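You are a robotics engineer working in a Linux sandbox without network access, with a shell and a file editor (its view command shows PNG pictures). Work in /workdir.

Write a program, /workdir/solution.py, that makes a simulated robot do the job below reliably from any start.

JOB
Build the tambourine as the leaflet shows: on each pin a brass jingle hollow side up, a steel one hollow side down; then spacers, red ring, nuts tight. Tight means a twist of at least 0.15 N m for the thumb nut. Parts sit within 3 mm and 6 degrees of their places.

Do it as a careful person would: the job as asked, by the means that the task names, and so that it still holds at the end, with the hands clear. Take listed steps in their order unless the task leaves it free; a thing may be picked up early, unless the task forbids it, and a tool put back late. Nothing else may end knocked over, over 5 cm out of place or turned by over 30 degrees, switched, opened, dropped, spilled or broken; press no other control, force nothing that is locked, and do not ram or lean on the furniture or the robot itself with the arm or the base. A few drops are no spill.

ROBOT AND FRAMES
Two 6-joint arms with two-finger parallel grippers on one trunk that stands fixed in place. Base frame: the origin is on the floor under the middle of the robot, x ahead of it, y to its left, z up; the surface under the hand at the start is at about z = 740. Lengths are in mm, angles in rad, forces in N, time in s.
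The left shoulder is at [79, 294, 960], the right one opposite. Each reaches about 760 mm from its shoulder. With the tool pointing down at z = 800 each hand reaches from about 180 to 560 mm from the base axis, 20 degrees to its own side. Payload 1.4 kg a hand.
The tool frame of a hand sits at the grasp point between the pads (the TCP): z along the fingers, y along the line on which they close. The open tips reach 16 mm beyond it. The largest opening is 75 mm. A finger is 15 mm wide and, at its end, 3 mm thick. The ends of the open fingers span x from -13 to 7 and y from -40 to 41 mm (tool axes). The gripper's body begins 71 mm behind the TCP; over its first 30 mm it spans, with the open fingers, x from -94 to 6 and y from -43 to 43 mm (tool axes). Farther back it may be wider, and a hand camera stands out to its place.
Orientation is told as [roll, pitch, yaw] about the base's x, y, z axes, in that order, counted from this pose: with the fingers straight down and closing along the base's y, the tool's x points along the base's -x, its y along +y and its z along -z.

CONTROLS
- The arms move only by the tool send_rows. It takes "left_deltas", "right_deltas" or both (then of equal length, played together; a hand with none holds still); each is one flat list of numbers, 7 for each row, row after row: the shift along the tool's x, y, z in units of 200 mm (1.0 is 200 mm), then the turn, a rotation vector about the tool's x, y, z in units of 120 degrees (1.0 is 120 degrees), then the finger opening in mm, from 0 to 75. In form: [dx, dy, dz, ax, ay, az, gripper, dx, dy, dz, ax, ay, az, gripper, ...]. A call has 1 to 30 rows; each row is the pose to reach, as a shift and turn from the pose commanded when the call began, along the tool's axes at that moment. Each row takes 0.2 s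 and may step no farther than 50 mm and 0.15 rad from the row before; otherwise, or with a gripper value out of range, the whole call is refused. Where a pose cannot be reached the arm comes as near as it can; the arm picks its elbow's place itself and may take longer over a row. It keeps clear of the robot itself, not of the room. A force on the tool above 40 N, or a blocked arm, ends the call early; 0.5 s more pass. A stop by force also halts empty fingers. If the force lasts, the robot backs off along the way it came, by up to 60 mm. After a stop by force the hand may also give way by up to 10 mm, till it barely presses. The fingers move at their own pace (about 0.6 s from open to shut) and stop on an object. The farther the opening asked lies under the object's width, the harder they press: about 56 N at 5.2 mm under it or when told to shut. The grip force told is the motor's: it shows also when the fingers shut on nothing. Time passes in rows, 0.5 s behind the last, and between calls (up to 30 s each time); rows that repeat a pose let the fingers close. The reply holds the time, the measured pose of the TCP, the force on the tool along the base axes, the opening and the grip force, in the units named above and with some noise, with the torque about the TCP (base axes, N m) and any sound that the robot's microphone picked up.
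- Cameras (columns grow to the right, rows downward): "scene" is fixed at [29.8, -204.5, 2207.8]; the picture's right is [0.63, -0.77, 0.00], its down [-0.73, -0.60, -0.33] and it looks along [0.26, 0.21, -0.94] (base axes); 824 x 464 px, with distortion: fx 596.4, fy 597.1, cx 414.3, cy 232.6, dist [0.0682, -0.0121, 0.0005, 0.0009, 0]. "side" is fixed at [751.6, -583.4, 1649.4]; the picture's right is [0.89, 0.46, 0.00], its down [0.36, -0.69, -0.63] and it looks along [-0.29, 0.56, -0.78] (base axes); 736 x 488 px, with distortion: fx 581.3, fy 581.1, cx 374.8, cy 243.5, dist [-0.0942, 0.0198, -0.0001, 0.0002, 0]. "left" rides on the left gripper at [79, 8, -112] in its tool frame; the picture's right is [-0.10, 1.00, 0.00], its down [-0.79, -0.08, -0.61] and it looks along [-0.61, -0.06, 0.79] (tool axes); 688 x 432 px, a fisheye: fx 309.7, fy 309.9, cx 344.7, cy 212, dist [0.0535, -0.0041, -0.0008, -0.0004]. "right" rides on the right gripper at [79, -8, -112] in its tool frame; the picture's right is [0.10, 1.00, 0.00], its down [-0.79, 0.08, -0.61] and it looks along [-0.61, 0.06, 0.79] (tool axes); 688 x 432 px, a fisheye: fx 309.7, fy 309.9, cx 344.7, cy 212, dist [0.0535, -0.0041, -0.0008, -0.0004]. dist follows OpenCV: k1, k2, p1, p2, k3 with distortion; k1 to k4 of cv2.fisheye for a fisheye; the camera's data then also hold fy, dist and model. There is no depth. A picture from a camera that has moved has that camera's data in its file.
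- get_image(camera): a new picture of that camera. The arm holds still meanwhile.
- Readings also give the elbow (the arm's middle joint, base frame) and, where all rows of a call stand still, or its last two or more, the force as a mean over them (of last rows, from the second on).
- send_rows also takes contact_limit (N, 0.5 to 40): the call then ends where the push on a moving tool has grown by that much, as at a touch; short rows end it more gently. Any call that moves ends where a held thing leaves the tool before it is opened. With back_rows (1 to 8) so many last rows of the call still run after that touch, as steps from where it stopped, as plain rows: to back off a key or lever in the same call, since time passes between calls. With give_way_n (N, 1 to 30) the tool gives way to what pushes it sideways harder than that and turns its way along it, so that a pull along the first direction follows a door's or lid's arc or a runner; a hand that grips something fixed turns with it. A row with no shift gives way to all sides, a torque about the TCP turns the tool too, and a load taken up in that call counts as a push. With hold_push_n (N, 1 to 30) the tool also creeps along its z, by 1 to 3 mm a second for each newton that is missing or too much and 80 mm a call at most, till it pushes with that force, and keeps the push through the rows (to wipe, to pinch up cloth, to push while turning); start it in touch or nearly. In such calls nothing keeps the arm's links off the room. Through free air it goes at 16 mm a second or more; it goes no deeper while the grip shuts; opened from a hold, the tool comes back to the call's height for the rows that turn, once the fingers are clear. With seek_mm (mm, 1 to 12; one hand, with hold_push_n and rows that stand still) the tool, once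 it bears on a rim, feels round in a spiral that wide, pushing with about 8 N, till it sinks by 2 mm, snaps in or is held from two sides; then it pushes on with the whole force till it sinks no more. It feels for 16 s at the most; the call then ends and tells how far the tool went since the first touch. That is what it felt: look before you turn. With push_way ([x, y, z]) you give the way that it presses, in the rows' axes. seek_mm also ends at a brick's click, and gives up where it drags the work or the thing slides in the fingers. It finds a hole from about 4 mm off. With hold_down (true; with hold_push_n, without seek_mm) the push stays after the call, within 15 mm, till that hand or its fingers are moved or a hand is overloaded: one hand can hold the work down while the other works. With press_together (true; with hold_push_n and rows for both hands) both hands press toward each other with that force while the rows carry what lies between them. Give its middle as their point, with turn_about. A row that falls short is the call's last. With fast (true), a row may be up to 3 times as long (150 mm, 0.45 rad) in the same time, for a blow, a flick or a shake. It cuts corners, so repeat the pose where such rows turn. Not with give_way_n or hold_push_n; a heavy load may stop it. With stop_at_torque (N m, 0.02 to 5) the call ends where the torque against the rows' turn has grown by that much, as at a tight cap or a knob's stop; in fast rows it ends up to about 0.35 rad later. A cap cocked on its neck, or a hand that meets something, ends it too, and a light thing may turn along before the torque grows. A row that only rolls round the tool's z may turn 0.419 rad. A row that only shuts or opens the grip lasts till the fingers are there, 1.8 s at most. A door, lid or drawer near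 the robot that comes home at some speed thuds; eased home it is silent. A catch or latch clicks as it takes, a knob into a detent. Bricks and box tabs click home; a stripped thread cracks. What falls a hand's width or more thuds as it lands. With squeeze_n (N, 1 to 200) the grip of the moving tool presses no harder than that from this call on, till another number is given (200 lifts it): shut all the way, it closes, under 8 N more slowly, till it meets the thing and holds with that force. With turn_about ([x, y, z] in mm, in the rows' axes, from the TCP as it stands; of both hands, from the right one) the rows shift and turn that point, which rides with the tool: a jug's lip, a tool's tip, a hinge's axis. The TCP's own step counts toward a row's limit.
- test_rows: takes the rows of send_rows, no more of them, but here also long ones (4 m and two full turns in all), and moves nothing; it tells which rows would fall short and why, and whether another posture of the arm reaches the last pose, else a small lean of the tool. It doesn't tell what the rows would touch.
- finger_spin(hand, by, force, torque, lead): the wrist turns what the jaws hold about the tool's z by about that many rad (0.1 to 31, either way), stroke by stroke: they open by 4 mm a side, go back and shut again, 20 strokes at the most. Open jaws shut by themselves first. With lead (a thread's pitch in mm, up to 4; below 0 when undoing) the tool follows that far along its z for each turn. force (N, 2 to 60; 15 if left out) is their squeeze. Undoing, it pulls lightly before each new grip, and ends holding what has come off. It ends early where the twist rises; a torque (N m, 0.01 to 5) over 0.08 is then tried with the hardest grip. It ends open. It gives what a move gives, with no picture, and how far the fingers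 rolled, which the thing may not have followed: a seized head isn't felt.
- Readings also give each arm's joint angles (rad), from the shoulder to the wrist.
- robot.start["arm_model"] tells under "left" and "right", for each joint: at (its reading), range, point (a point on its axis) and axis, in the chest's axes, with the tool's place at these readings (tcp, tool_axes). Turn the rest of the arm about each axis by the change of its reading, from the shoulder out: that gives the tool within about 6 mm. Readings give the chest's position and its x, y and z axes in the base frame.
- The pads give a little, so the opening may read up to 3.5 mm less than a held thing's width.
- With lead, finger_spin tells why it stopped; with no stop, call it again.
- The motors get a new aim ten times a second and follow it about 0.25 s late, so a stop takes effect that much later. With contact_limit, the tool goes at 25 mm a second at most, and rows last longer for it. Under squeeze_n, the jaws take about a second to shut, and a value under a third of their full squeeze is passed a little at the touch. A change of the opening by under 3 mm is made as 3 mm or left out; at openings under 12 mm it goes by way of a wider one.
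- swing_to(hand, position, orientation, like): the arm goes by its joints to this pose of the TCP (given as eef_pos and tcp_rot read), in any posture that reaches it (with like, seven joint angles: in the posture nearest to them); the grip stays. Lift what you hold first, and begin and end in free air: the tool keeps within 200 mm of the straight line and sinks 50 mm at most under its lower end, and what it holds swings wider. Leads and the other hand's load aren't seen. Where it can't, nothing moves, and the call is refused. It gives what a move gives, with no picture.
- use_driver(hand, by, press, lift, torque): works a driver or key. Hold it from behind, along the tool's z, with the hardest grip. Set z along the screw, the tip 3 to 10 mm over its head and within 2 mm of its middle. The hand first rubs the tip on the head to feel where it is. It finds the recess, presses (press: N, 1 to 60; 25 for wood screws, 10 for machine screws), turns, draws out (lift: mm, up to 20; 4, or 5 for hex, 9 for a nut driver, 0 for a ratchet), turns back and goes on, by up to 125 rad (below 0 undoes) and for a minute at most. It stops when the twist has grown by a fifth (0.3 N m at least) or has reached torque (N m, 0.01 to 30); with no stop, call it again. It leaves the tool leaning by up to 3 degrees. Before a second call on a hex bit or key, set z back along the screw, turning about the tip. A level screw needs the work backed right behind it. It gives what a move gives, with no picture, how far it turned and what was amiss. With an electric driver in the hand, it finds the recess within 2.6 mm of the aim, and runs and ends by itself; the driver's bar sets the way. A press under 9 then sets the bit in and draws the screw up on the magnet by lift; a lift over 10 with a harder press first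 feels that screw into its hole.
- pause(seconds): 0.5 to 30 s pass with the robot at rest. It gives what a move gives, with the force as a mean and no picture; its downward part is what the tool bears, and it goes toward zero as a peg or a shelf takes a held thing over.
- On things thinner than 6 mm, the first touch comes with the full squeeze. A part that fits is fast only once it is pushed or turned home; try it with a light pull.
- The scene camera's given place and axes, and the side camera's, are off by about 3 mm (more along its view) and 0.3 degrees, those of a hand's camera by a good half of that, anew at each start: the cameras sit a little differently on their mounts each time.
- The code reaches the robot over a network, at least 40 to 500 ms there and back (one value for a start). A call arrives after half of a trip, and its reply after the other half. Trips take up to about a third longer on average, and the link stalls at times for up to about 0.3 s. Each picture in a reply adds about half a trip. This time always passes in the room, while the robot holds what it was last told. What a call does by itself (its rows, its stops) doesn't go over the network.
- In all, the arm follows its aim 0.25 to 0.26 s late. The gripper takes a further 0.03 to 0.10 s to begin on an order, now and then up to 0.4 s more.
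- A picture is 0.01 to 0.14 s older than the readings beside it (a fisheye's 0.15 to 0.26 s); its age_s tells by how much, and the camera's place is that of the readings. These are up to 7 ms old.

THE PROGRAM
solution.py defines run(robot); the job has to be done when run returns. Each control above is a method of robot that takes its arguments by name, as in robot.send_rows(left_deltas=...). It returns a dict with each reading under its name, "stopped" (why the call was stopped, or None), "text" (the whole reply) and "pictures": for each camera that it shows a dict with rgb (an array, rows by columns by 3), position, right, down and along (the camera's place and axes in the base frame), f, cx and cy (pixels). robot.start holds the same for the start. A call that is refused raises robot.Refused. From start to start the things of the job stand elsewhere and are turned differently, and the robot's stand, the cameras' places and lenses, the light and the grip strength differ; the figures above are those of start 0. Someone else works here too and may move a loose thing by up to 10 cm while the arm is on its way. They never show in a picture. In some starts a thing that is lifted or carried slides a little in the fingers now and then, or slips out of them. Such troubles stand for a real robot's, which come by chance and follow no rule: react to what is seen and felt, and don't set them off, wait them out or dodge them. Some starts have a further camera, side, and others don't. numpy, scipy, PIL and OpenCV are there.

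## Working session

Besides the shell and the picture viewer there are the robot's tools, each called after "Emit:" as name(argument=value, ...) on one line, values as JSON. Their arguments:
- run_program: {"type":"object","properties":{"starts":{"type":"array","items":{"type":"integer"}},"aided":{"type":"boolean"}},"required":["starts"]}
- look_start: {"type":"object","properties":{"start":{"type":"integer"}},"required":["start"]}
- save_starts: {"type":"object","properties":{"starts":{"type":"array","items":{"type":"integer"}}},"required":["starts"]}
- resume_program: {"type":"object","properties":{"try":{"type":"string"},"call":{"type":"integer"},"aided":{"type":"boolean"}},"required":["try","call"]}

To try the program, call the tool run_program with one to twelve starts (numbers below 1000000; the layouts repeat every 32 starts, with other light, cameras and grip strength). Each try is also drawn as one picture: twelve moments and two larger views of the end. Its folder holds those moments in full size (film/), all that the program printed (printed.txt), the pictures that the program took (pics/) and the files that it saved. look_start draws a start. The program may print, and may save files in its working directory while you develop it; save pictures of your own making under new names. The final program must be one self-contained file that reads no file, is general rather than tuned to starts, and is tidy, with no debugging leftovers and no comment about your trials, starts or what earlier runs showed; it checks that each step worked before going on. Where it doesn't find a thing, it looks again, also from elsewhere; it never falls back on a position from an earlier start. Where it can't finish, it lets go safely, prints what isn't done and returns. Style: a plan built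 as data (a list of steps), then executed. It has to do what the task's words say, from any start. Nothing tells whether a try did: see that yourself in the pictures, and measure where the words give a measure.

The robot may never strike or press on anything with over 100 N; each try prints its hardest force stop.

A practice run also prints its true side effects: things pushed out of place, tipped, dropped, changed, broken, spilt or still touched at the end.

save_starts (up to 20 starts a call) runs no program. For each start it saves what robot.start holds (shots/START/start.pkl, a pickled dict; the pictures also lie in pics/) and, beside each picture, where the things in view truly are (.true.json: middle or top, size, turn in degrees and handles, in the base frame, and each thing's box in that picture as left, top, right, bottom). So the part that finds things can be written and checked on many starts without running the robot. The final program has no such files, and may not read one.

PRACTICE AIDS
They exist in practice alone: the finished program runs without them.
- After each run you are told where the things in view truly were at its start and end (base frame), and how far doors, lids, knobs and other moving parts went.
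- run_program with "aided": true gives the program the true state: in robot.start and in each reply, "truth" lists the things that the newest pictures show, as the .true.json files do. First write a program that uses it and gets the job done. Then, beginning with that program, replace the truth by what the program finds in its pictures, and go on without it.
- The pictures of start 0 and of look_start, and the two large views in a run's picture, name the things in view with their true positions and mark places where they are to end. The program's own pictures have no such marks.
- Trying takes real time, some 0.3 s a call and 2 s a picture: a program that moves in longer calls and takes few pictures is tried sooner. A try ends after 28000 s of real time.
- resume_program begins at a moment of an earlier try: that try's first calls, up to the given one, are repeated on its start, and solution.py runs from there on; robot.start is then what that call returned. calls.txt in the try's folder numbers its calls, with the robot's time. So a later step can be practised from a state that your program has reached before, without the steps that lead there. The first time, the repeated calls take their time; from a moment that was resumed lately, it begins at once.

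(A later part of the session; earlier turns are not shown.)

View /tmp/a.png

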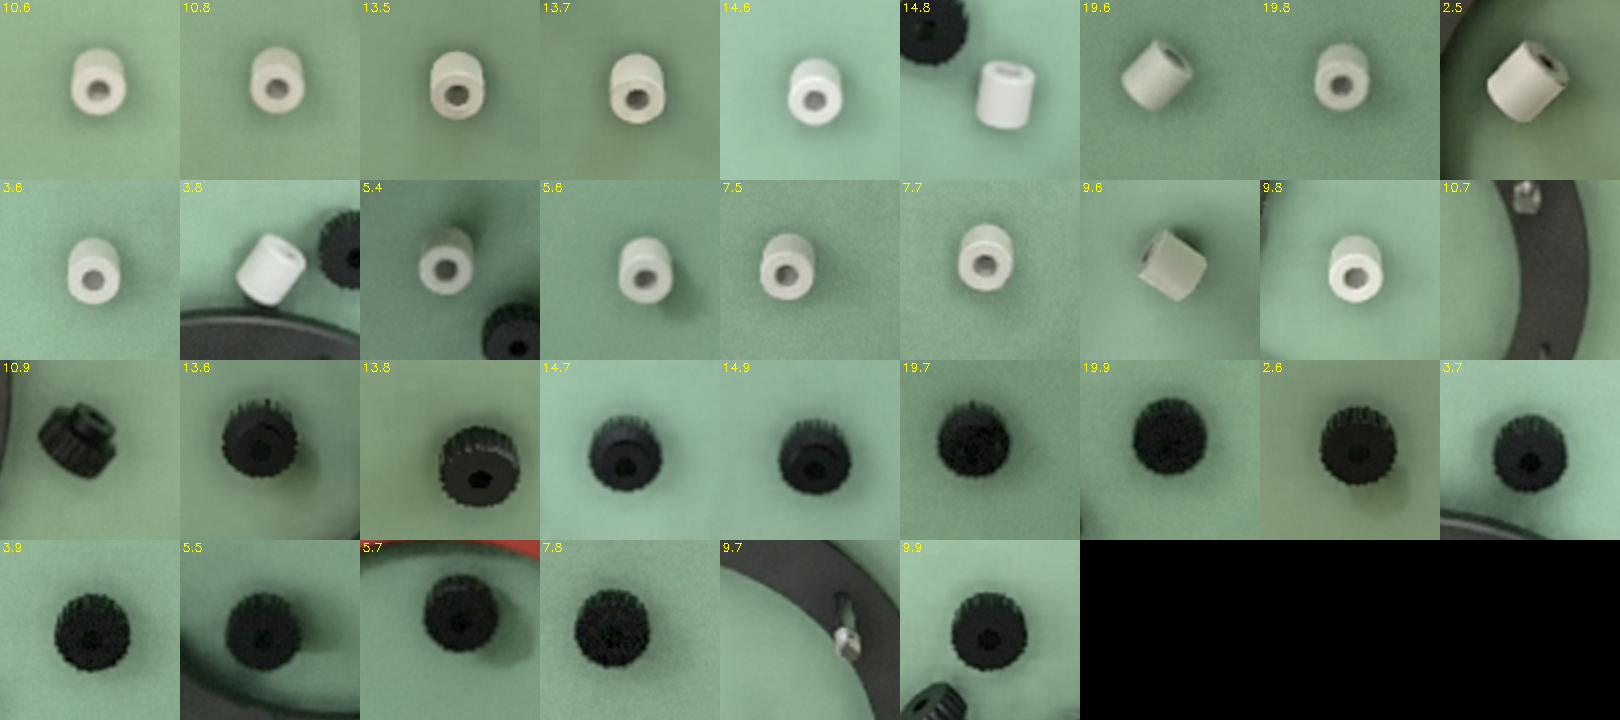

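```bash
cd /workdir && wc -l src/*.py && cat src/10_geometry.py src/15_parts.py src/20_view.py
```

```text
   116 src/10_geometry.py
    32 src/15_parts.py
    85 src/20_view.py
    61 src/25_spot.py
   321 src/30_fit.py
   350 src/40_arm.py
   289 src/50_bench.py
   334 src/60_job.py
   218 src/70_rings.py
   149 src/80_nuts.py
    69 src/90_plan.py
  2024 total
import contextlib
import copy
import functools
import itertools
from collections import namedtuple

import cv2
import numpy as np
from scipy.optimize import least_squares
from scipy.spatial.transform import Rotation

# ---------------------------------------------------------------------------------------- geometry

UP = np.array([0.0, 0.0, 1.0])
FINGERS_DOWN = np.diag([-1.0, 1.0, -1.0])
norm = np.linalg.norm


class Trouble(Exception):
    """A step did not come out as it should."""


def turn(vector):
    """Rotation matrix of a rotation vector."""
    return cv2.Rodrigues(np.asarray(vector, float))[0]


def turn_of(matrix):
    """Rotation vector of a rotation matrix."""
    return Rotation.from_matrix(matrix).as_rotvec()


def attitude(heading, lean):
    """Tool axes with the fingers leaning from straight down toward the heading."""
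    return turn(heading * UP) @ turn([0, -lean, 0]) @ FINGERS_DOWN


def ray(angle):
    """Level unit vector(s) at the given angle(s)."""
    angle = np.asarray(angle, float)
    return np.stack([np.cos(angle), np.sin(angle), 0 * angle], -1)


def bearing(vector):
    return np.arctan2(vector[1], vector[0])


def wrap(angle, period=2 * np.pi):
    return (angle + period / 2) % period - period / 2


def at_height(point, z):
    return np.array([point[0], point[1], z], float)


def gap(a, b):
    """Level distance between two points."""
    return float(np.hypot(a[0] - b[0], a[1] - b[1]))


class Chain:
    """Kinematics of one arm, from the robot's own model of it."""

    USED = [0, 1, 3, 4, 5, 6]
    WEIGHT = np.array([1, 1, 1, 200, 200, 200.0])

    def __init__(self, model, chest):
        self.rest, self.range, points, axes = (
            np.array(model[key], float)[self.USED] for key in ("at", "range", "point", "axis"))
        self.points = points + chest
        self.axes = axes / norm(axes, axis=1)[:, None]
        self.tcp = np.array(model["tcp"]) + chest
        self.tool = Rotation.from_matrix(np.array(model["tool_axes"]).T).as_matrix()

    def frames(self, q):
        """Tool position and axes, and each joint's point and axis."""
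        R, t = np.eye(3), np.zeros(3)
        points, axes = np.empty((6, 3)), np.empty((6, 3))
        for i in range(6):
            points[i], axes[i] = R @ self.points[i] + t, R @ self.axes[i]
            R = R @ turn(self.axes[i] * (q[i] - self.rest[i]))
            t = points[i] - R @ self.points[i]
        return R @ self.tcp + t, R @ self.tool, points, axes

    def pose(self, q):
        return self.frames(q)[:2]

    def load(self, q):
        """Roughly the torque (N m) that the arm's own weight puts on each joint."""
        p, R, points, axes = self.frames(q)
        torque = np.zeros(6)
        for place, joints in ((points[2], 2), (points[3], 3), (p - 120 * R[:, 2], 6)):
            arms = place - points[:joints]
            torque[:joints] += (arms[:, 0] * axes[:joints, 1] - arms[:, 1] * axes[:joints, 0]) / 100
        return torque

    def jacobian(self, q, point=np.zeros(3)):
        """Position and axes at a point that rides with the tool, and their rates per joint."""
        p, R, points, axes = self.frames(q)
        p = p + R @ point
        return p, R, np.vstack([np.cross(axes, p - points).T, axes.T])

    def solve(self, p, R, q, margin=0.0):
        """Joint angles near q for the pose, and the miss that is left (mm)."""
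        q, last = np.array(q, float), np.inf
        for count in range(40):
            here, axes, rates = self.jacobian(q)
            error = np.r_[p - here, turn_of(R @ axes.T)] * self.WEIGHT
            miss = norm(error)
            if miss < 0.01 or (count > 8 and last - miss < 0.002 * miss):
                break
            rates = rates * self.WEIGHT[:, None]
            step = np.linalg.solve(rates.T @ rates + 25 * np.eye(6), rates.T @ error)
            step *= min(1, 0.5 / np.abs(step).max())
            q, last = np.clip(q + step, self.range[:, 0] + margin, self.range[:, 1] - margin), miss
        return q, miss


# ------------------------------------------------------------------------------- the parts (in mm)

TABLE = 740.0
WORKTOP = 165.0, 850.0, 720.0  # nearest and farthest x, and widest y, at which parts are looked for
BOARD = 10.0  # thickness of the board on which the jingles are kept
CROSSING = 832.0  # height at which a hand passes over everything
NEAREST_WALL = 630.0  # the wall on the left is at least so far off
RING_OUT, RING_IN, BOLT_CIRCLE = 98.0, 76.0, 87.0
BLACK_HEIGHT, RED_HEIGHT = 12.0, 10.0
BLACK_BEVEL, RED_BEVEL = 1.5, 2.3
STUD_RADIUS, STUD_TOP = 3.0, 47.0
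PIN_RADIUS, PIN_TOP = 1.5, 34.7
POST_STEP = 2 * np.pi / 9
STUDS, PINS = (0, 3, 6), (1, 2, 4, 5, 7, 8)
RED_SEAT = 28.0

# A round part's origin is the middle of the wall that the fingers hold. Its wall is twice `half` high and
# the lower mouth of its hole lies `mouth` above the origin. The origin lies `stored` above the table where
# the part is kept, `fallen` above it on the bare mat, and `seat` above it in the tambourine. Where it is kept,
# the fingertips may reach `room` below the origin. `tip` is the height of the post that it goes on; with its
# mouth `sink` lower than that, it is on the post.
Part = namedtuple("Part", "radius half mouth stored fallen seat room tip sink")
PARTS = {
    "brass jingle": Part(22.5, 0.9, -4.4, 22.1, 4.1, 16.2, 10.5, PIN_TOP, 5.0),
    "steel jingle": Part(22.5, 0.9, 3.1, 18.9, 0.9, 18.2, 8.0, PIN_TOP, 5.0),
    "spacer": Part(8.0, 8.0, -8.0, 8.0, 8.0, 20.0, 5.0, STUD_TOP, 4.5),
    "nut": Part(11.6, 5.0, -9.5, 9.5, 9.5, 47.5, 6.0, STUD_TOP, 2.6),
}
# Height above the origin at which a part's hole shows, and the hole's radius.
EYES = {"brass jingle": (-3.7, 2.4), "steel jingle": (4.0, 2.4), "spacer": (7.8, 3.5), "nut": (5.6, 3.3)}


# ---------------------------------------------------------------------------------------- pictures

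def sample(image, pixels):
    """Interpolated image values at an array (rows, columns, 2) of pixel positions."""
    pixels = pixels.astype(np.float32)
    return cv2.remap(image, pixels[..., 0], pixels[..., 1], cv2.INTER_LINEAR)


class View:
    """A picture with its camera's lens and place."""

    def __init__(self, picture):
        self.image = picture["rgb"].astype(np.float32)
        self.focal = np.array([picture["f"], picture["fy"]])
        self.middle = np.array([picture["cx"], picture["cy"]])
        self.dist = np.array(picture["dist"])
        self.fisheye = picture["model"] == "fisheye"
        self.p = np.array(picture["position"], float)
        self.R = Rotation.from_matrix(np.array([picture[k] for k in ("right", "down", "along")]).T).as_matrix()
        self.free = np.zeros(self.image.shape[:2], np.float32)
        self.free[3:-3, 3:-3] = 1
        if self.fisheye:
            rows, columns = np.indices(self.free.shape)
            self.free[np.hypot(columns - self.middle[0], rows - self.middle[1]) > 335] = 0
        smooth = np.log(cv2.GaussianBlur(self.image, (0, 0), 0.8) + 6)
        green = smooth[..., 1] - smooth[..., 0]
        greens = green[(green > 0.17) & (self.free > 0)]
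        self.matness = green / (np.median(greens) if greens.size > 500 else 0.35)

    def colours(self):
        return colours(self)

    def pixels(self, points):
        """Where points of the base frame lie in the picture."""
        X, k = (points - self.p) @ self.R, self.dist
        if self.fisheye:
            r = np.hypot(X[..., 0], X[..., 1]) + 1e-9
            t = np.minimum(np.arctan2(r, X[..., 2]), 1.8)
            scale = t * np.polyval([*k[3::-1], 1], t * t) / r
            return X[..., :2] * scale[..., None] * self.focal + self.middle
        x, y = X[..., 0] / X[..., 2], X[..., 1] / X[..., 2]
        r2 = np.minimum(x * x + y * y, 1.5)
        scale = np.polyval([k[4], k[1], k[0], 1], r2)
        return np.stack([x * scale + 2 * k[2] * x * y + k[3] * (r2 + 2 * x * x),
                         y * scale + 2 * k[3] * x * y + k[2] * (r2 + 2 * y * y)], -1) * self.focal + self.middle

    def told_in(self, frame):
        """The same picture with its camera's place told in another frame (position, axes)."""
        view = copy.copy(self)
        view.p, view.R = frame[1].T @ (self.p - frame[0]), frame[1].T @ self.R
        return view

    def cover(self, mask, corners, margin):
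        """Blank out in the mask what a convex body with these corners hides."""
        pairs = (corners[:, None] + corners[None]) / 2
        hull = cv2.convexHull(np.round(self.pixels(pairs.reshape(-1, 3))).astype(np.int32))
        cv2.fillConvexPoly(mask, hull, 0)
        cv2.polylines(mask, [hull], True, 0, 2 * margin + 1)


def gripper_bodies(opening):
    """Corners (tool frame) of the convex parts of the gripper: two fingers and the rail."""
    half = opening / 2
    finger = np.array([[x, half + y, z] for x, y, z in (
        (7, 0, 17), (7, 3, 17), (-5, 0, 17), (-5, 3, 17), (8, 0, -62), (8, 25, -62), (8, 22, -48),
        (-72, 0, -62), (-72, 25, -62))], float)
    wide = max(half + 25, 45)
    rail = np.array([[x, y, z] for x in (-94, 8) for y in (-wide, wide) for z in (-65, -100)], float)
    return [finger, finger * [1, -1, 1], rail]


def plan_view(view, layer, centre, z, half, step):
    """A layer of the picture drawn onto the level plane z: values, their visibility, and the points."""
    grid = np.arange(-half, half + 1e-6, step)
    points = np.stack(np.broadcast_arrays(centre[0] + grid[:, None], centre[1] + grid[None], z), -1)
    pixels = view.pixels(points)
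    return sample(layer, pixels), sample(view.free, pixels), points


def radii(half, step):
    grid = np.arange(-half, half + 1e-6, step)
    return np.hypot(grid[:, None], grid[None])
```

```bash
cd /workdir && cat src/25_spot.py src/30_fit.py
```

```text
# ------------------------------------------------------------------------- spotting things roughly

def ramp(value, none, full):
    return np.clip((value - none) / (full - none), 0, 1).astype(np.float32)


def colours(view):
    """How much each pixel looks like each material, from 0 to 1."""
    smooth = np.log(cv2.GaussianBlur(view.image, (0, 0), 0.6) + 6)
    yellow, level, matness = smooth[..., 1] - smooth[..., 2], smooth[..., 1], view.matness
    mat = ramp(matness, 0.4, 0.7) * ramp(matness, 2.2, 1.6)
    wide = max(view.image.shape) / 30
    level = level - cv2.GaussianBlur(level * mat + 1e-3 * np.median(level), (0, 0), wide) / cv2.GaussianBlur(
        mat + 1e-3, (0, 0), wide)
    plain = ramp(matness, 0.75, 0.45) * ramp(matness, -0.7, -0.35) * ramp(yellow, 0.45, 0.3)
    red = ramp(matness, -1.0, -2.0) * ramp(yellow, 1.0, 0.7)
    brass = ramp(yellow, 0.65, 0.95) * ramp(matness, 0.3, 0)
    wood = ramp(matness, 0.1, -0.25) * ramp(yellow, 0.25, 0.38) * (1 - brass) * (1 - red)
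    return {"mat": mat, "red": red, "brass": brass, "ground": np.maximum(mat, wood),
            "dark": ramp(level, -0.5, -0.85) * (1 - red) * (1 - brass), "pale": plain * ramp(level, -0.75, -0.45),
            "dull": np.maximum(plain * ramp(level, 0.1, -0.3), ramp(level, -0.7, -1.0) * (1 - red) * (1 - brass))}


# kind: height seen, its colour and radii, the colour and radii of its surroundings
LOOKS = {
    "pin ring": (8, "dull", (79, 95), "mat", (50, 70)),
    "red ring": (8, "red", (79, 95), "mat", (50, 70)),
    "brass jingle": (21, "brass", (5, 19), "ground", (29, 39)),
    "steel jingle": (21, "pale", (5, 19), "ground", (29, 39)),
    "spacer": (9, "pale", (0, 7), "mat", (17, 25)),
    "nut": (11, "dark", (0, 9), "mat", (20, 28)),
}


def spot(view, kind, centre, reach, least=0.4):
    """Places within reach of the centre where the picture shows such a thing, the likeliest first."""
    height, colour, core, ground, around = LOOKS[kind]
    step = 4.0 if "ring" in kind else 2.0
    size = np.ceil(max(core[1], around[1]) / step) * step
    layers = np.dstack([view.colours[colour], view.colours[ground]])
    layers, free, points = plan_view(view, layers, centre, TABLE + height, reach + size, step)
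    score, r = 1.0, radii(size, step)
    for index, (inner, outer) in enumerate((core, around)):
        kernel = (r >= inner) & (r <= outer)
        kernel = (kernel / kernel.sum()).astype(np.float32)
        seen = cv2.filter2D(free, -1, kernel, borderType=cv2.BORDER_CONSTANT)
        share = cv2.filter2D(layers[..., index] * free, -1, kernel, borderType=cv2.BORDER_CONSTANT) / np.maximum(
            seen, 0.25 if "ring" in kind else 0.6)
        score = score * (share if index == 0 else np.clip(share, 0, 1) ** (4 if ground == "mat" else 2))
    score = cv2.GaussianBlur(score * (norm(points[..., :2] - centre[:2], axis=2) < reach), (0, 0), 1)
    score *= (points[..., 0] > WORKTOP[0]) & (points[..., 0] < WORKTOP[1]) & (np.abs(points[..., 1]) < WORKTOP[2])
    places = []
    while score.max() > least:
        best = points[np.unravel_index(score.argmax(), score.shape)]
        near = norm(points - best, axis=2)
        weights = np.clip(score - 0.7 * score.max(), 0, None) * (near < 10)
        places.append((at_height((points * weights[..., None]).sum((0, 1)) / weights.sum(), TABLE), score.max()))
        score[near < 1.2 * core[1] + 10] = 0
    return places


# ------------------------------------------------------------------------ fitting outlines to edges

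class Pose:
    """Place and axes of a part (origin on its axis, z along it), and how well a picture bears it out."""

    def __init__(self, t, R=np.eye(3), share=0.0, count=0, weight=None):
        self.t, self.R = np.array(t, float), R
        self.share, self.count, self.weight = share, count, weight

    def place(self, points):
        return points @ self.R.T + self.t

    def post(self, index, z):
        """Point at height z on one of the nine posts or holes of a ring."""
        return self.place(BOLT_CIRCLE * ray(index * POST_STEP) + z * UP)

    @property
    def yaw(self):
        return bearing(self.R[:, 0])


def wall_outline(eye, radius, low, high, bevel, facing=1, count=120):
    """Outline of a round wall with rounded edges, seen from the eye: points, tangents, outward directions, weights.

    Where the wall itself is in view its foot bounds it. A wall that mirrors the mat shows no foot
    (low is None): there the top edge serves, for the rough fit alone.
    """
    out = ray(np.arange(count) * 2 * np.pi / count)
    along = np.cross(UP, out)
    outward = facing * np.cross(along, eye - radius * out - high * UP)
    outward /= norm(outward, axis=1)[:, None]
    top = outward[:, 2] > 0
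    heights = np.where(top, high - bevel, high - bevel if low is None else low + bevel)
    points = (radius - facing * bevel) * out + heights[:, None] * UP + bevel * outward
    return points, along, outward, np.where(top, 1.0, 0.0 if low is None else 0.3)


def join(*outlines):
    return tuple(np.concatenate(column) for column in zip(*outlines))


def ring_outline(low=None, top=BLACK_HEIGHT, bevel=BLACK_BEVEL, hidden=()):
    """Outline of a ring, less what lies behind the level discs (middle, radius) in `hidden`."""
    def outline(eye):
        edges = join(wall_outline(eye, RING_OUT, low, top, bevel, 1, 240),
                     wall_outline(eye, RING_IN, low, top, bevel, -1, 190))
        points, shown = edges[0], np.ones(len(edges[0]), bool)
        for middle, radius in hidden:
            passing = points + (eye - points) * ((middle[2] - points[:, 2]) / (eye[2] - points[:, 2]))[:, None]
            shown &= norm(passing - middle, axis=1) > radius
        return tuple(column[shown] for column in edges)

    return outline


RED_OUTLINE = ring_outline(0.0, RED_HEIGHT, RED_BEVEL)


def black_edge(inside, outside, inside_matness, outside_matness):
    return (outside_matness > 0.55) & (inside_matness < 0.7 * outside_matness) & (inside_matness > -0.6)


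def red_edge(inside, outside, inside_matness, outside_matness):
    return (inside_matness < -1.2) & (outside_matness > 0.4 * inside_matness)


def find_edges(view, points, along, outward, reach, test):
    """Search across the outline, reach pixels each way, for the edge that passes the colour test."""
    start = view.pixels(points)
    tangent = view.pixels(points + 0.5 * along) - start
    tangent /= norm(tangent, axis=1)[:, None] + 1e-9
    normal = tangent[:, ::-1] * [1, -1]
    normal *= np.sign((normal * (view.pixels(points + 0.5 * outward) - start)).sum(1))[:, None]
    offsets = np.arange(-reach - 3, reach + 3.01, 0.5)
    line = start[:, None] + normal[:, None] * offsets[:, None]
    colour = sum(sample(view.image, line + k * tangent[:, None]) for k in (-1, 0, 1)) / 3
    matness, free = sample(view.matness, line), sample(view.free, line) > 0.99
    x = np.arange(-5, 6) / 2
    slope = (x * np.exp(-x * x / 1.5)).astype(np.float32)
    change = cv2.filter2D(colour, -1, slope[None] / slope[slope > 0].sum())
    if test is steel_edge:  # steel mirrors light and dark, so only the change of hue tells its edge
        change = 2 * (change - change.mean(2, keepdims=True))
    strength = norm(change, axis=2)
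    inside, outside = np.s_[:, 1:-11], np.s_[:, 11:-1]
    middle, before, after = strength[:, 6:-6], strength[:, 5:-7], strength[:, 7:-5]
    seen = free[inside] & free[outside]
    good = seen & (middle >= before) & (middle >= after) & (middle > 8) & test(
        colour[inside], colour[outside], matness[inside], matness[outside])
    score = good * middle / (1 + (offsets[6:-6] / (reach + 1)) ** 2)
    best = np.arange(len(start)), score.argmax(1)
    shift = offsets[6:-6][best[1]] + 0.25 * (before[best] - after[best]) / np.minimum(
        before[best] - 2 * middle[best] + after[best], -1e-6)
    return start + normal * shift[:, None], normal, good[best], seen[:, seen.shape[1] // 2]


def adjust(view, points, pixels, normals, weights, pose, prior, spread, scale):
    """Move the pose so that its points lie on the measured edges, held to the prior by its spread."""
    R, t = pose.R, pose.t
    for _ in range(5):
        arms = points @ R.T
        here = view.pixels(arms + t)
        misses = ((here - pixels) * normals).sum(1)
        rates = np.stack([((view.pixels(arms + t + 0.1 * e) - here) * normals).sum(1) / 0.1
                          for e in np.eye(3)], 1)
        rates = np.hstack([np.cross(arms, rates), rates])
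        w = weights / (1 + (misses / scale) ** 2) / (2 * scale) ** 2
        weight = rates.T @ (rates * w[:, None])
        away = np.r_[turn_of(R @ prior.R.T), t - prior.t]
        step = -np.linalg.solve(weight + np.diag(spread ** -2.0), rates.T @ (w * misses) + away / spread ** 2)
        R, t = turn(step[:3]) @ R, t + step[3:]
    return Pose(t, R, weight=weight), misses


def fit(view, outline, test, prior, spread, reaches, start=None, extra=None, fixed=()):
    """Fit a part's outline to the picture with narrowing searches. spread: three in rad, three in mm."""
    pose, spread = start or prior, np.array(spread, float)
    for reach in reaches:
        points, along, outward, weights = outline((view.p - pose.t) @ pose.R)
        pixels, normals, found, seen = find_edges(
            view, pose.place(points), along @ pose.R.T, outward @ pose.R.T, reach, test)
        if found.sum() + 3 * len(fixed) < 6:
            return Pose(prior.t, prior.R)
        marks = points[found], pixels[found], normals[found], np.maximum(weights[found], 0.3 * (reach > 5))
        marks = join(marks, *fixed, *(extra(view, pose) if extra and reach < 3 else ()))
        pose, misses = adjust(view, *marks, pose, prior, spread, max(0.35, reach / 5))
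    close = np.abs(misses[:found.sum()]) < 1.0
    pose.count = int((close & (weights[found] > 0)).sum())
    pose.share = (weights[found] * close).sum() / max(weights[seen | found].sum(), 1)
    return pose


def post_profile(view, pose, index, reach, bare=14.0):
    """How well a post of the pin ring shows at sideways offsets (mm) from its expected place."""
    radius, heights = (STUD_RADIUS, np.linspace(37, 45, 9)) if index in STUDS else (
        PIN_RADIUS, np.arange(bare, 31.1))
    axis = np.array([pose.post(index, z) for z in heights])
    side = np.cross(pose.R[:, 2], axis[0] - view.p)
    side /= norm(side)
    offsets = np.arange(-reach - 5, reach + 5.01, 0.125)
    line = view.pixels(axis[:, None] + side * offsets[:, None])
    rows = sample(view.free, line).min(1) > 0.99
    if rows.sum() < 7 or norm(line[0, 0] - line[-1, 0]) < 0.3 * np.ptp(heights):
        return None
    x = np.arange(-8, 9) / 8
    slope = (x * np.exp(-x * x / 0.18)).astype(np.float32)
    edges = np.sqrt(norm(cv2.filter2D(sample(view.image, line[rows]), -1, slope[None]), axis=2)).mean(0)
    n = round(8 * radius)
    score = np.roll(edges, n) + np.roll(edges, -n) - 0.7 * (np.roll(edges, n + 8) + np.roll(edges, -n - 8))
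    return offsets[40:-40], score[40:-40], heights[rows].mean(), side


def post_marks(view, pose, posts=range(9), bare=14.0):
    """The posts' sideways places in the picture, as marks for the fit."""
    marks = []
    for index in posts:
        profile = post_profile(view, pose, index, 1.8, bare)
        if profile and 0 < profile[1].argmax() < len(profile[0]) - 1 and profile[1].max() > 4:
            offsets, score, z, side = profile
            point = pose.post(index, z) + side * offsets[score.argmax()]
            pixel = view.pixels(point)
            upward = view.pixels(point + pose.R[:, 2]) - pixel
            marks.append(([BOLT_CIRCLE * ray(index * POST_STEP) + z * UP], [pixel],
                          [upward[::-1] * [1, -1] / norm(upward)], [4.0]))
    return marks


def turn_to_posts(view, pose, posts=range(9), bare=14.0):
    """The pose turned about its axis till its posts lie on those in the picture, and how well they show."""
    best, fine = (0.0, 0.0), np.radians(np.arange(-5, 5.01, 0.2))
    for coarse in np.radians(np.arange(-60, 60, 10)):
        trial, total = Pose(pose.t, pose.R @ turn(coarse * UP)), 0 * fine
        for index in posts:
            profile = post_profile(view, trial, index, 8, bare)
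            if profile:
                offsets, score, _, side = profile
                shifts = BOLT_CIRCLE * fine * (trial.R @ ray(index * POST_STEP + np.pi / 2) @ side)
                total += np.interp(shifts, offsets, score) * (1.5 if index in STUDS else 1)
        best = max(best, (total.max(), coarse + fine[total.argmax()]))
    return Pose(pose.t, pose.R @ turn(best[1] * UP)), best[0]


def hole_patch(view, pose, index, top):
    """How dark the red ring's face is round one of its holes, and the points of that patch."""
    grid = np.arange(-6.5, 6.6, 0.5)
    local = np.stack(np.broadcast_arrays(grid[:, None], grid[None], 0), -1)
    points = pose.post(index, top) + local @ pose.R.T
    pixels, r = view.pixels(points), norm(local, axis=2)
    if sample(view.free, pixels).min() < 0.99:
        return None
    colour = sample(view.image, pixels)
    red = colour[..., 0] - colour[..., 1]
    face = np.median(red[r > 5.5])
    return (np.clip(1 - red / face, 0, 1) * (r < 6.5), points) if face > 15 else None


def hole_marks(view, pose, holes=range(9), top=RED_HEIGHT):
    """The middles of the red ring's holes in the picture, as marks for the fit."""
    marks = []
    for index in holes:
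        patch = hole_patch(view, pose, index, top)
        weights = np.clip(patch[0] - 0.35, 0, 0.3) if patch else np.zeros(1)
        if weights.sum() > 8:
            pixel = view.pixels((patch[1] * weights[..., None]).sum((0, 1)) / weights.sum())
            marks.append(([BOLT_CIRCLE * ray(index * POST_STEP) + top * UP] * 2, [pixel] * 2, np.eye(2), [4.0] * 2))
    return marks


def turn_to_holes(view, pose, top=RED_HEIGHT, holes=range(9)):
    """The red ring's pose turned, by half a step at most, till its holes lie on those in the picture."""
    angles = np.arange(720) * np.pi / 360
    pixels = view.pixels(pose.place(np.array([r * ray(angles) + top * UP for r in (85.5, 86.2, 87, 87.8, 88.5)])))
    colour = sample(view.image, pixels).mean(0)
    red = colour[:, 0] - colour[:, 1]
    face = np.minimum(np.roll(red, 8), np.roll(red, -8))
    dark = (1 - red / np.maximum(face, 10)).clip(0, 1) * (face > 15)
    dark *= np.min([np.roll(sample(view.free, pixels).min(0), shift) for shift in (-8, 0, 8)], axis=0) > 0.99
    folded = np.roll(dark, 40).reshape(9, 80)[list(holes)].sum(0)
    phase = (np.convolve(folded, [1, 2, 3, 2, 1], "same").argmax() - 40) * np.pi / 360
    return Pose(pose.t, pose.R @ turn(phase * UP))


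def turn_to_wide_holes(view, pose):
    """The red ring's pose turned till its wide holes lie on those in the picture, and how surely they do."""
    pose = turn_to_holes(view, pose)
    patches = {index: hole_patch(view, pose, index, RED_HEIGHT) for index in range(9)}
    areas = {index: (patch[0] > 0.5).sum() / 4 for index, patch in patches.items() if patch}
    excess = np.zeros(3)
    for index, area in areas.items():
        excess[index % 3] += area - np.mean([areas[k % 9] for k in (index - 1, index + 1) if k % 9 in areas] or [area])
    say("holes", np.round(list(areas.values())), list(areas), excess)  # DEV
    return Pose(pose.t, pose.R @ turn(excess.argmax() * POST_STEP * UP)), (excess.max() - np.median(excess)) / 20


def coverage(view, colour, pose, inner, outer):
    """How much of a level annulus round the pose shows this colour, as far as the picture shows it."""
    pixels = view.pixels(pose.place(np.linspace(inner, outer, 8)[:, None, None] * ray(np.arange(48) * np.pi / 24)))
    free = sample(view.free, pixels)
    return (sample(view.colours[colour], pixels) * free).sum() / free.sum() if free.mean() > 0.4 else np.nan


def turn_to_nuts(view, pose, studs, yaw):
    """The pose turned, from about this yaw, till the nuts on these studs lie on those in the picture; how surely."""
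    turns = np.radians(np.arange(-180, 180))
    pose = Pose(pose.t, pose.R @ turn((yaw - pose.yaw) * UP))
    dark = np.nan_to_num([coverage(view, "dark", Pose(pose.place(BOLT_CIRCLE * ray(angle) + (STUD_TOP + 3) * UP)), 2, 13)
                          for angle in turns])
    score = sum(np.roll(dark, -40 * index) for index in studs)
    best = (score - 0.1 * np.abs(turns)).argmax()
    return Pose(pose.t, pose.R @ turn(turns[best] * UP)), 3 * (score[best] - np.percentile(score, 75))


def bead_outline(eye):
    """Where a steel jingle's rounded rim stops showing as steel: on the near side it mirrors the ground."""
    out = ray(np.arange(120) * np.pi / 60)
    points, along = (PARTS["steel jingle"].radius - 1) * out, np.cross(UP, out)
    sight = (eye - points) / norm(eye - points, axis=1)[:, None]
    outward = np.cross(along, sight)
    outward /= norm(outward, axis=1)[:, None]
    return points + outward * (0.8 - 0.45 * (out * sight).sum(1))[:, None], along, outward, np.ones(len(out))


def part_outline(kind):
    """Outline of a small round part: the edges of its wall, and the wall's flanks where it is tall."""
    radius, half = PARTS[kind][:2]
    radius, half, bevel = (radius, half, 0.0) if "jingle" in kind else (radius - 0.1, half - 0.1, 1.1)

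    def outline(eye):
        points, along, outward, _ = wall_outline(eye, radius, -half, half, bevel, 1, int(40 + 3.5 * radius))
        edges = points, along, outward, np.ones(len(points))
        if "jingle" in kind or norm(eye[:2]) < 3 * radius:
            return edges
        out = np.repeat(ray(bearing(eye) + np.arccos(radius / norm(eye[:2])) * np.array([1, -1])), 6, axis=0)
        heights = np.tile(np.linspace(-0.7, 0.7, 6), 2)[:, None] * half
        return join(edges, (radius * out + heights * UP, 0 * out + UP, out, np.ones(12)))

    return bead_outline if kind == "steel jingle" else outline


def eye_marks(view, pose, height, radius, reach=2.0):
    """The middle of a small part's hole in the picture, as a mark for the fit."""
    step, size = 0.25, np.ceil(radius + 1.4)
    grid = np.arange(-reach - size, reach + size + 1e-6, step)
    points = pose.place(np.stack(np.broadcast_arrays(grid[:, None], grid[None], height), -1))
    pixels = view.pixels(points)
    colour, r = np.log(sample(view.image, pixels) + 20), radii(size, step)
    inner, outer = (r < radius - 0.3), (r > radius + 0.3) & (r < size)
    kernel = (inner / inner.sum() - outer / outer.sum()).astype(np.float32)
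    n = round(size / step)
    score = norm(cv2.filter2D(colour, -1, kernel), axis=2)[n:-n, n:-n]
    weights = np.clip(score - 0.8 * score.max(), 0, None)
    if score.max() < 0.15 or weights[1:-1, 1:-1].sum() < 0.97 * weights.sum():
        return []
    pixel = view.pixels((points[n:-n, n:-n] * weights[..., None]).sum((0, 1)) / weights.sum())
    return [([height * UP] * 2, [pixel] * 2, np.eye(2), [10.0] * 2)]


def yellowness(colour):
    return np.log((colour[..., 1] + 6) / (colour[..., 2] + 6))


def brass_edge(inside, outside, inside_matness, outside_matness):
    return (yellowness(inside) > 0.3) & (yellowness(inside) > yellowness(outside) + 0.12) & (inside_matness < 0.5)


def steel_edge(inside, outside, inside_matness, outside_matness):
    plain = (yellowness(inside) < 0.45) & (inside_matness > -0.6) & (inside_matness < 0.8)
    return plain & (np.ptp(outside, axis=-1) > np.ptp(inside, axis=-1) + 6)


def spacer_edge(inside, outside, inside_matness, outside_matness):
    return ((inside[..., 0] > 1.1 * outside[..., 0]) | (outside_matness < 0.3)
            | (outside_matness > inside_matness + 0.25)) & (np.abs(inside_matness) < 1.0)


def nut_edge(inside, outside, inside_matness, outside_matness):
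    return inside.max(-1) < 0.65 * outside.max(-1)


EDGES = {"brass jingle": brass_edge, "steel jingle": steel_edge, "spacer": spacer_edge, "nut": nut_edge}
```

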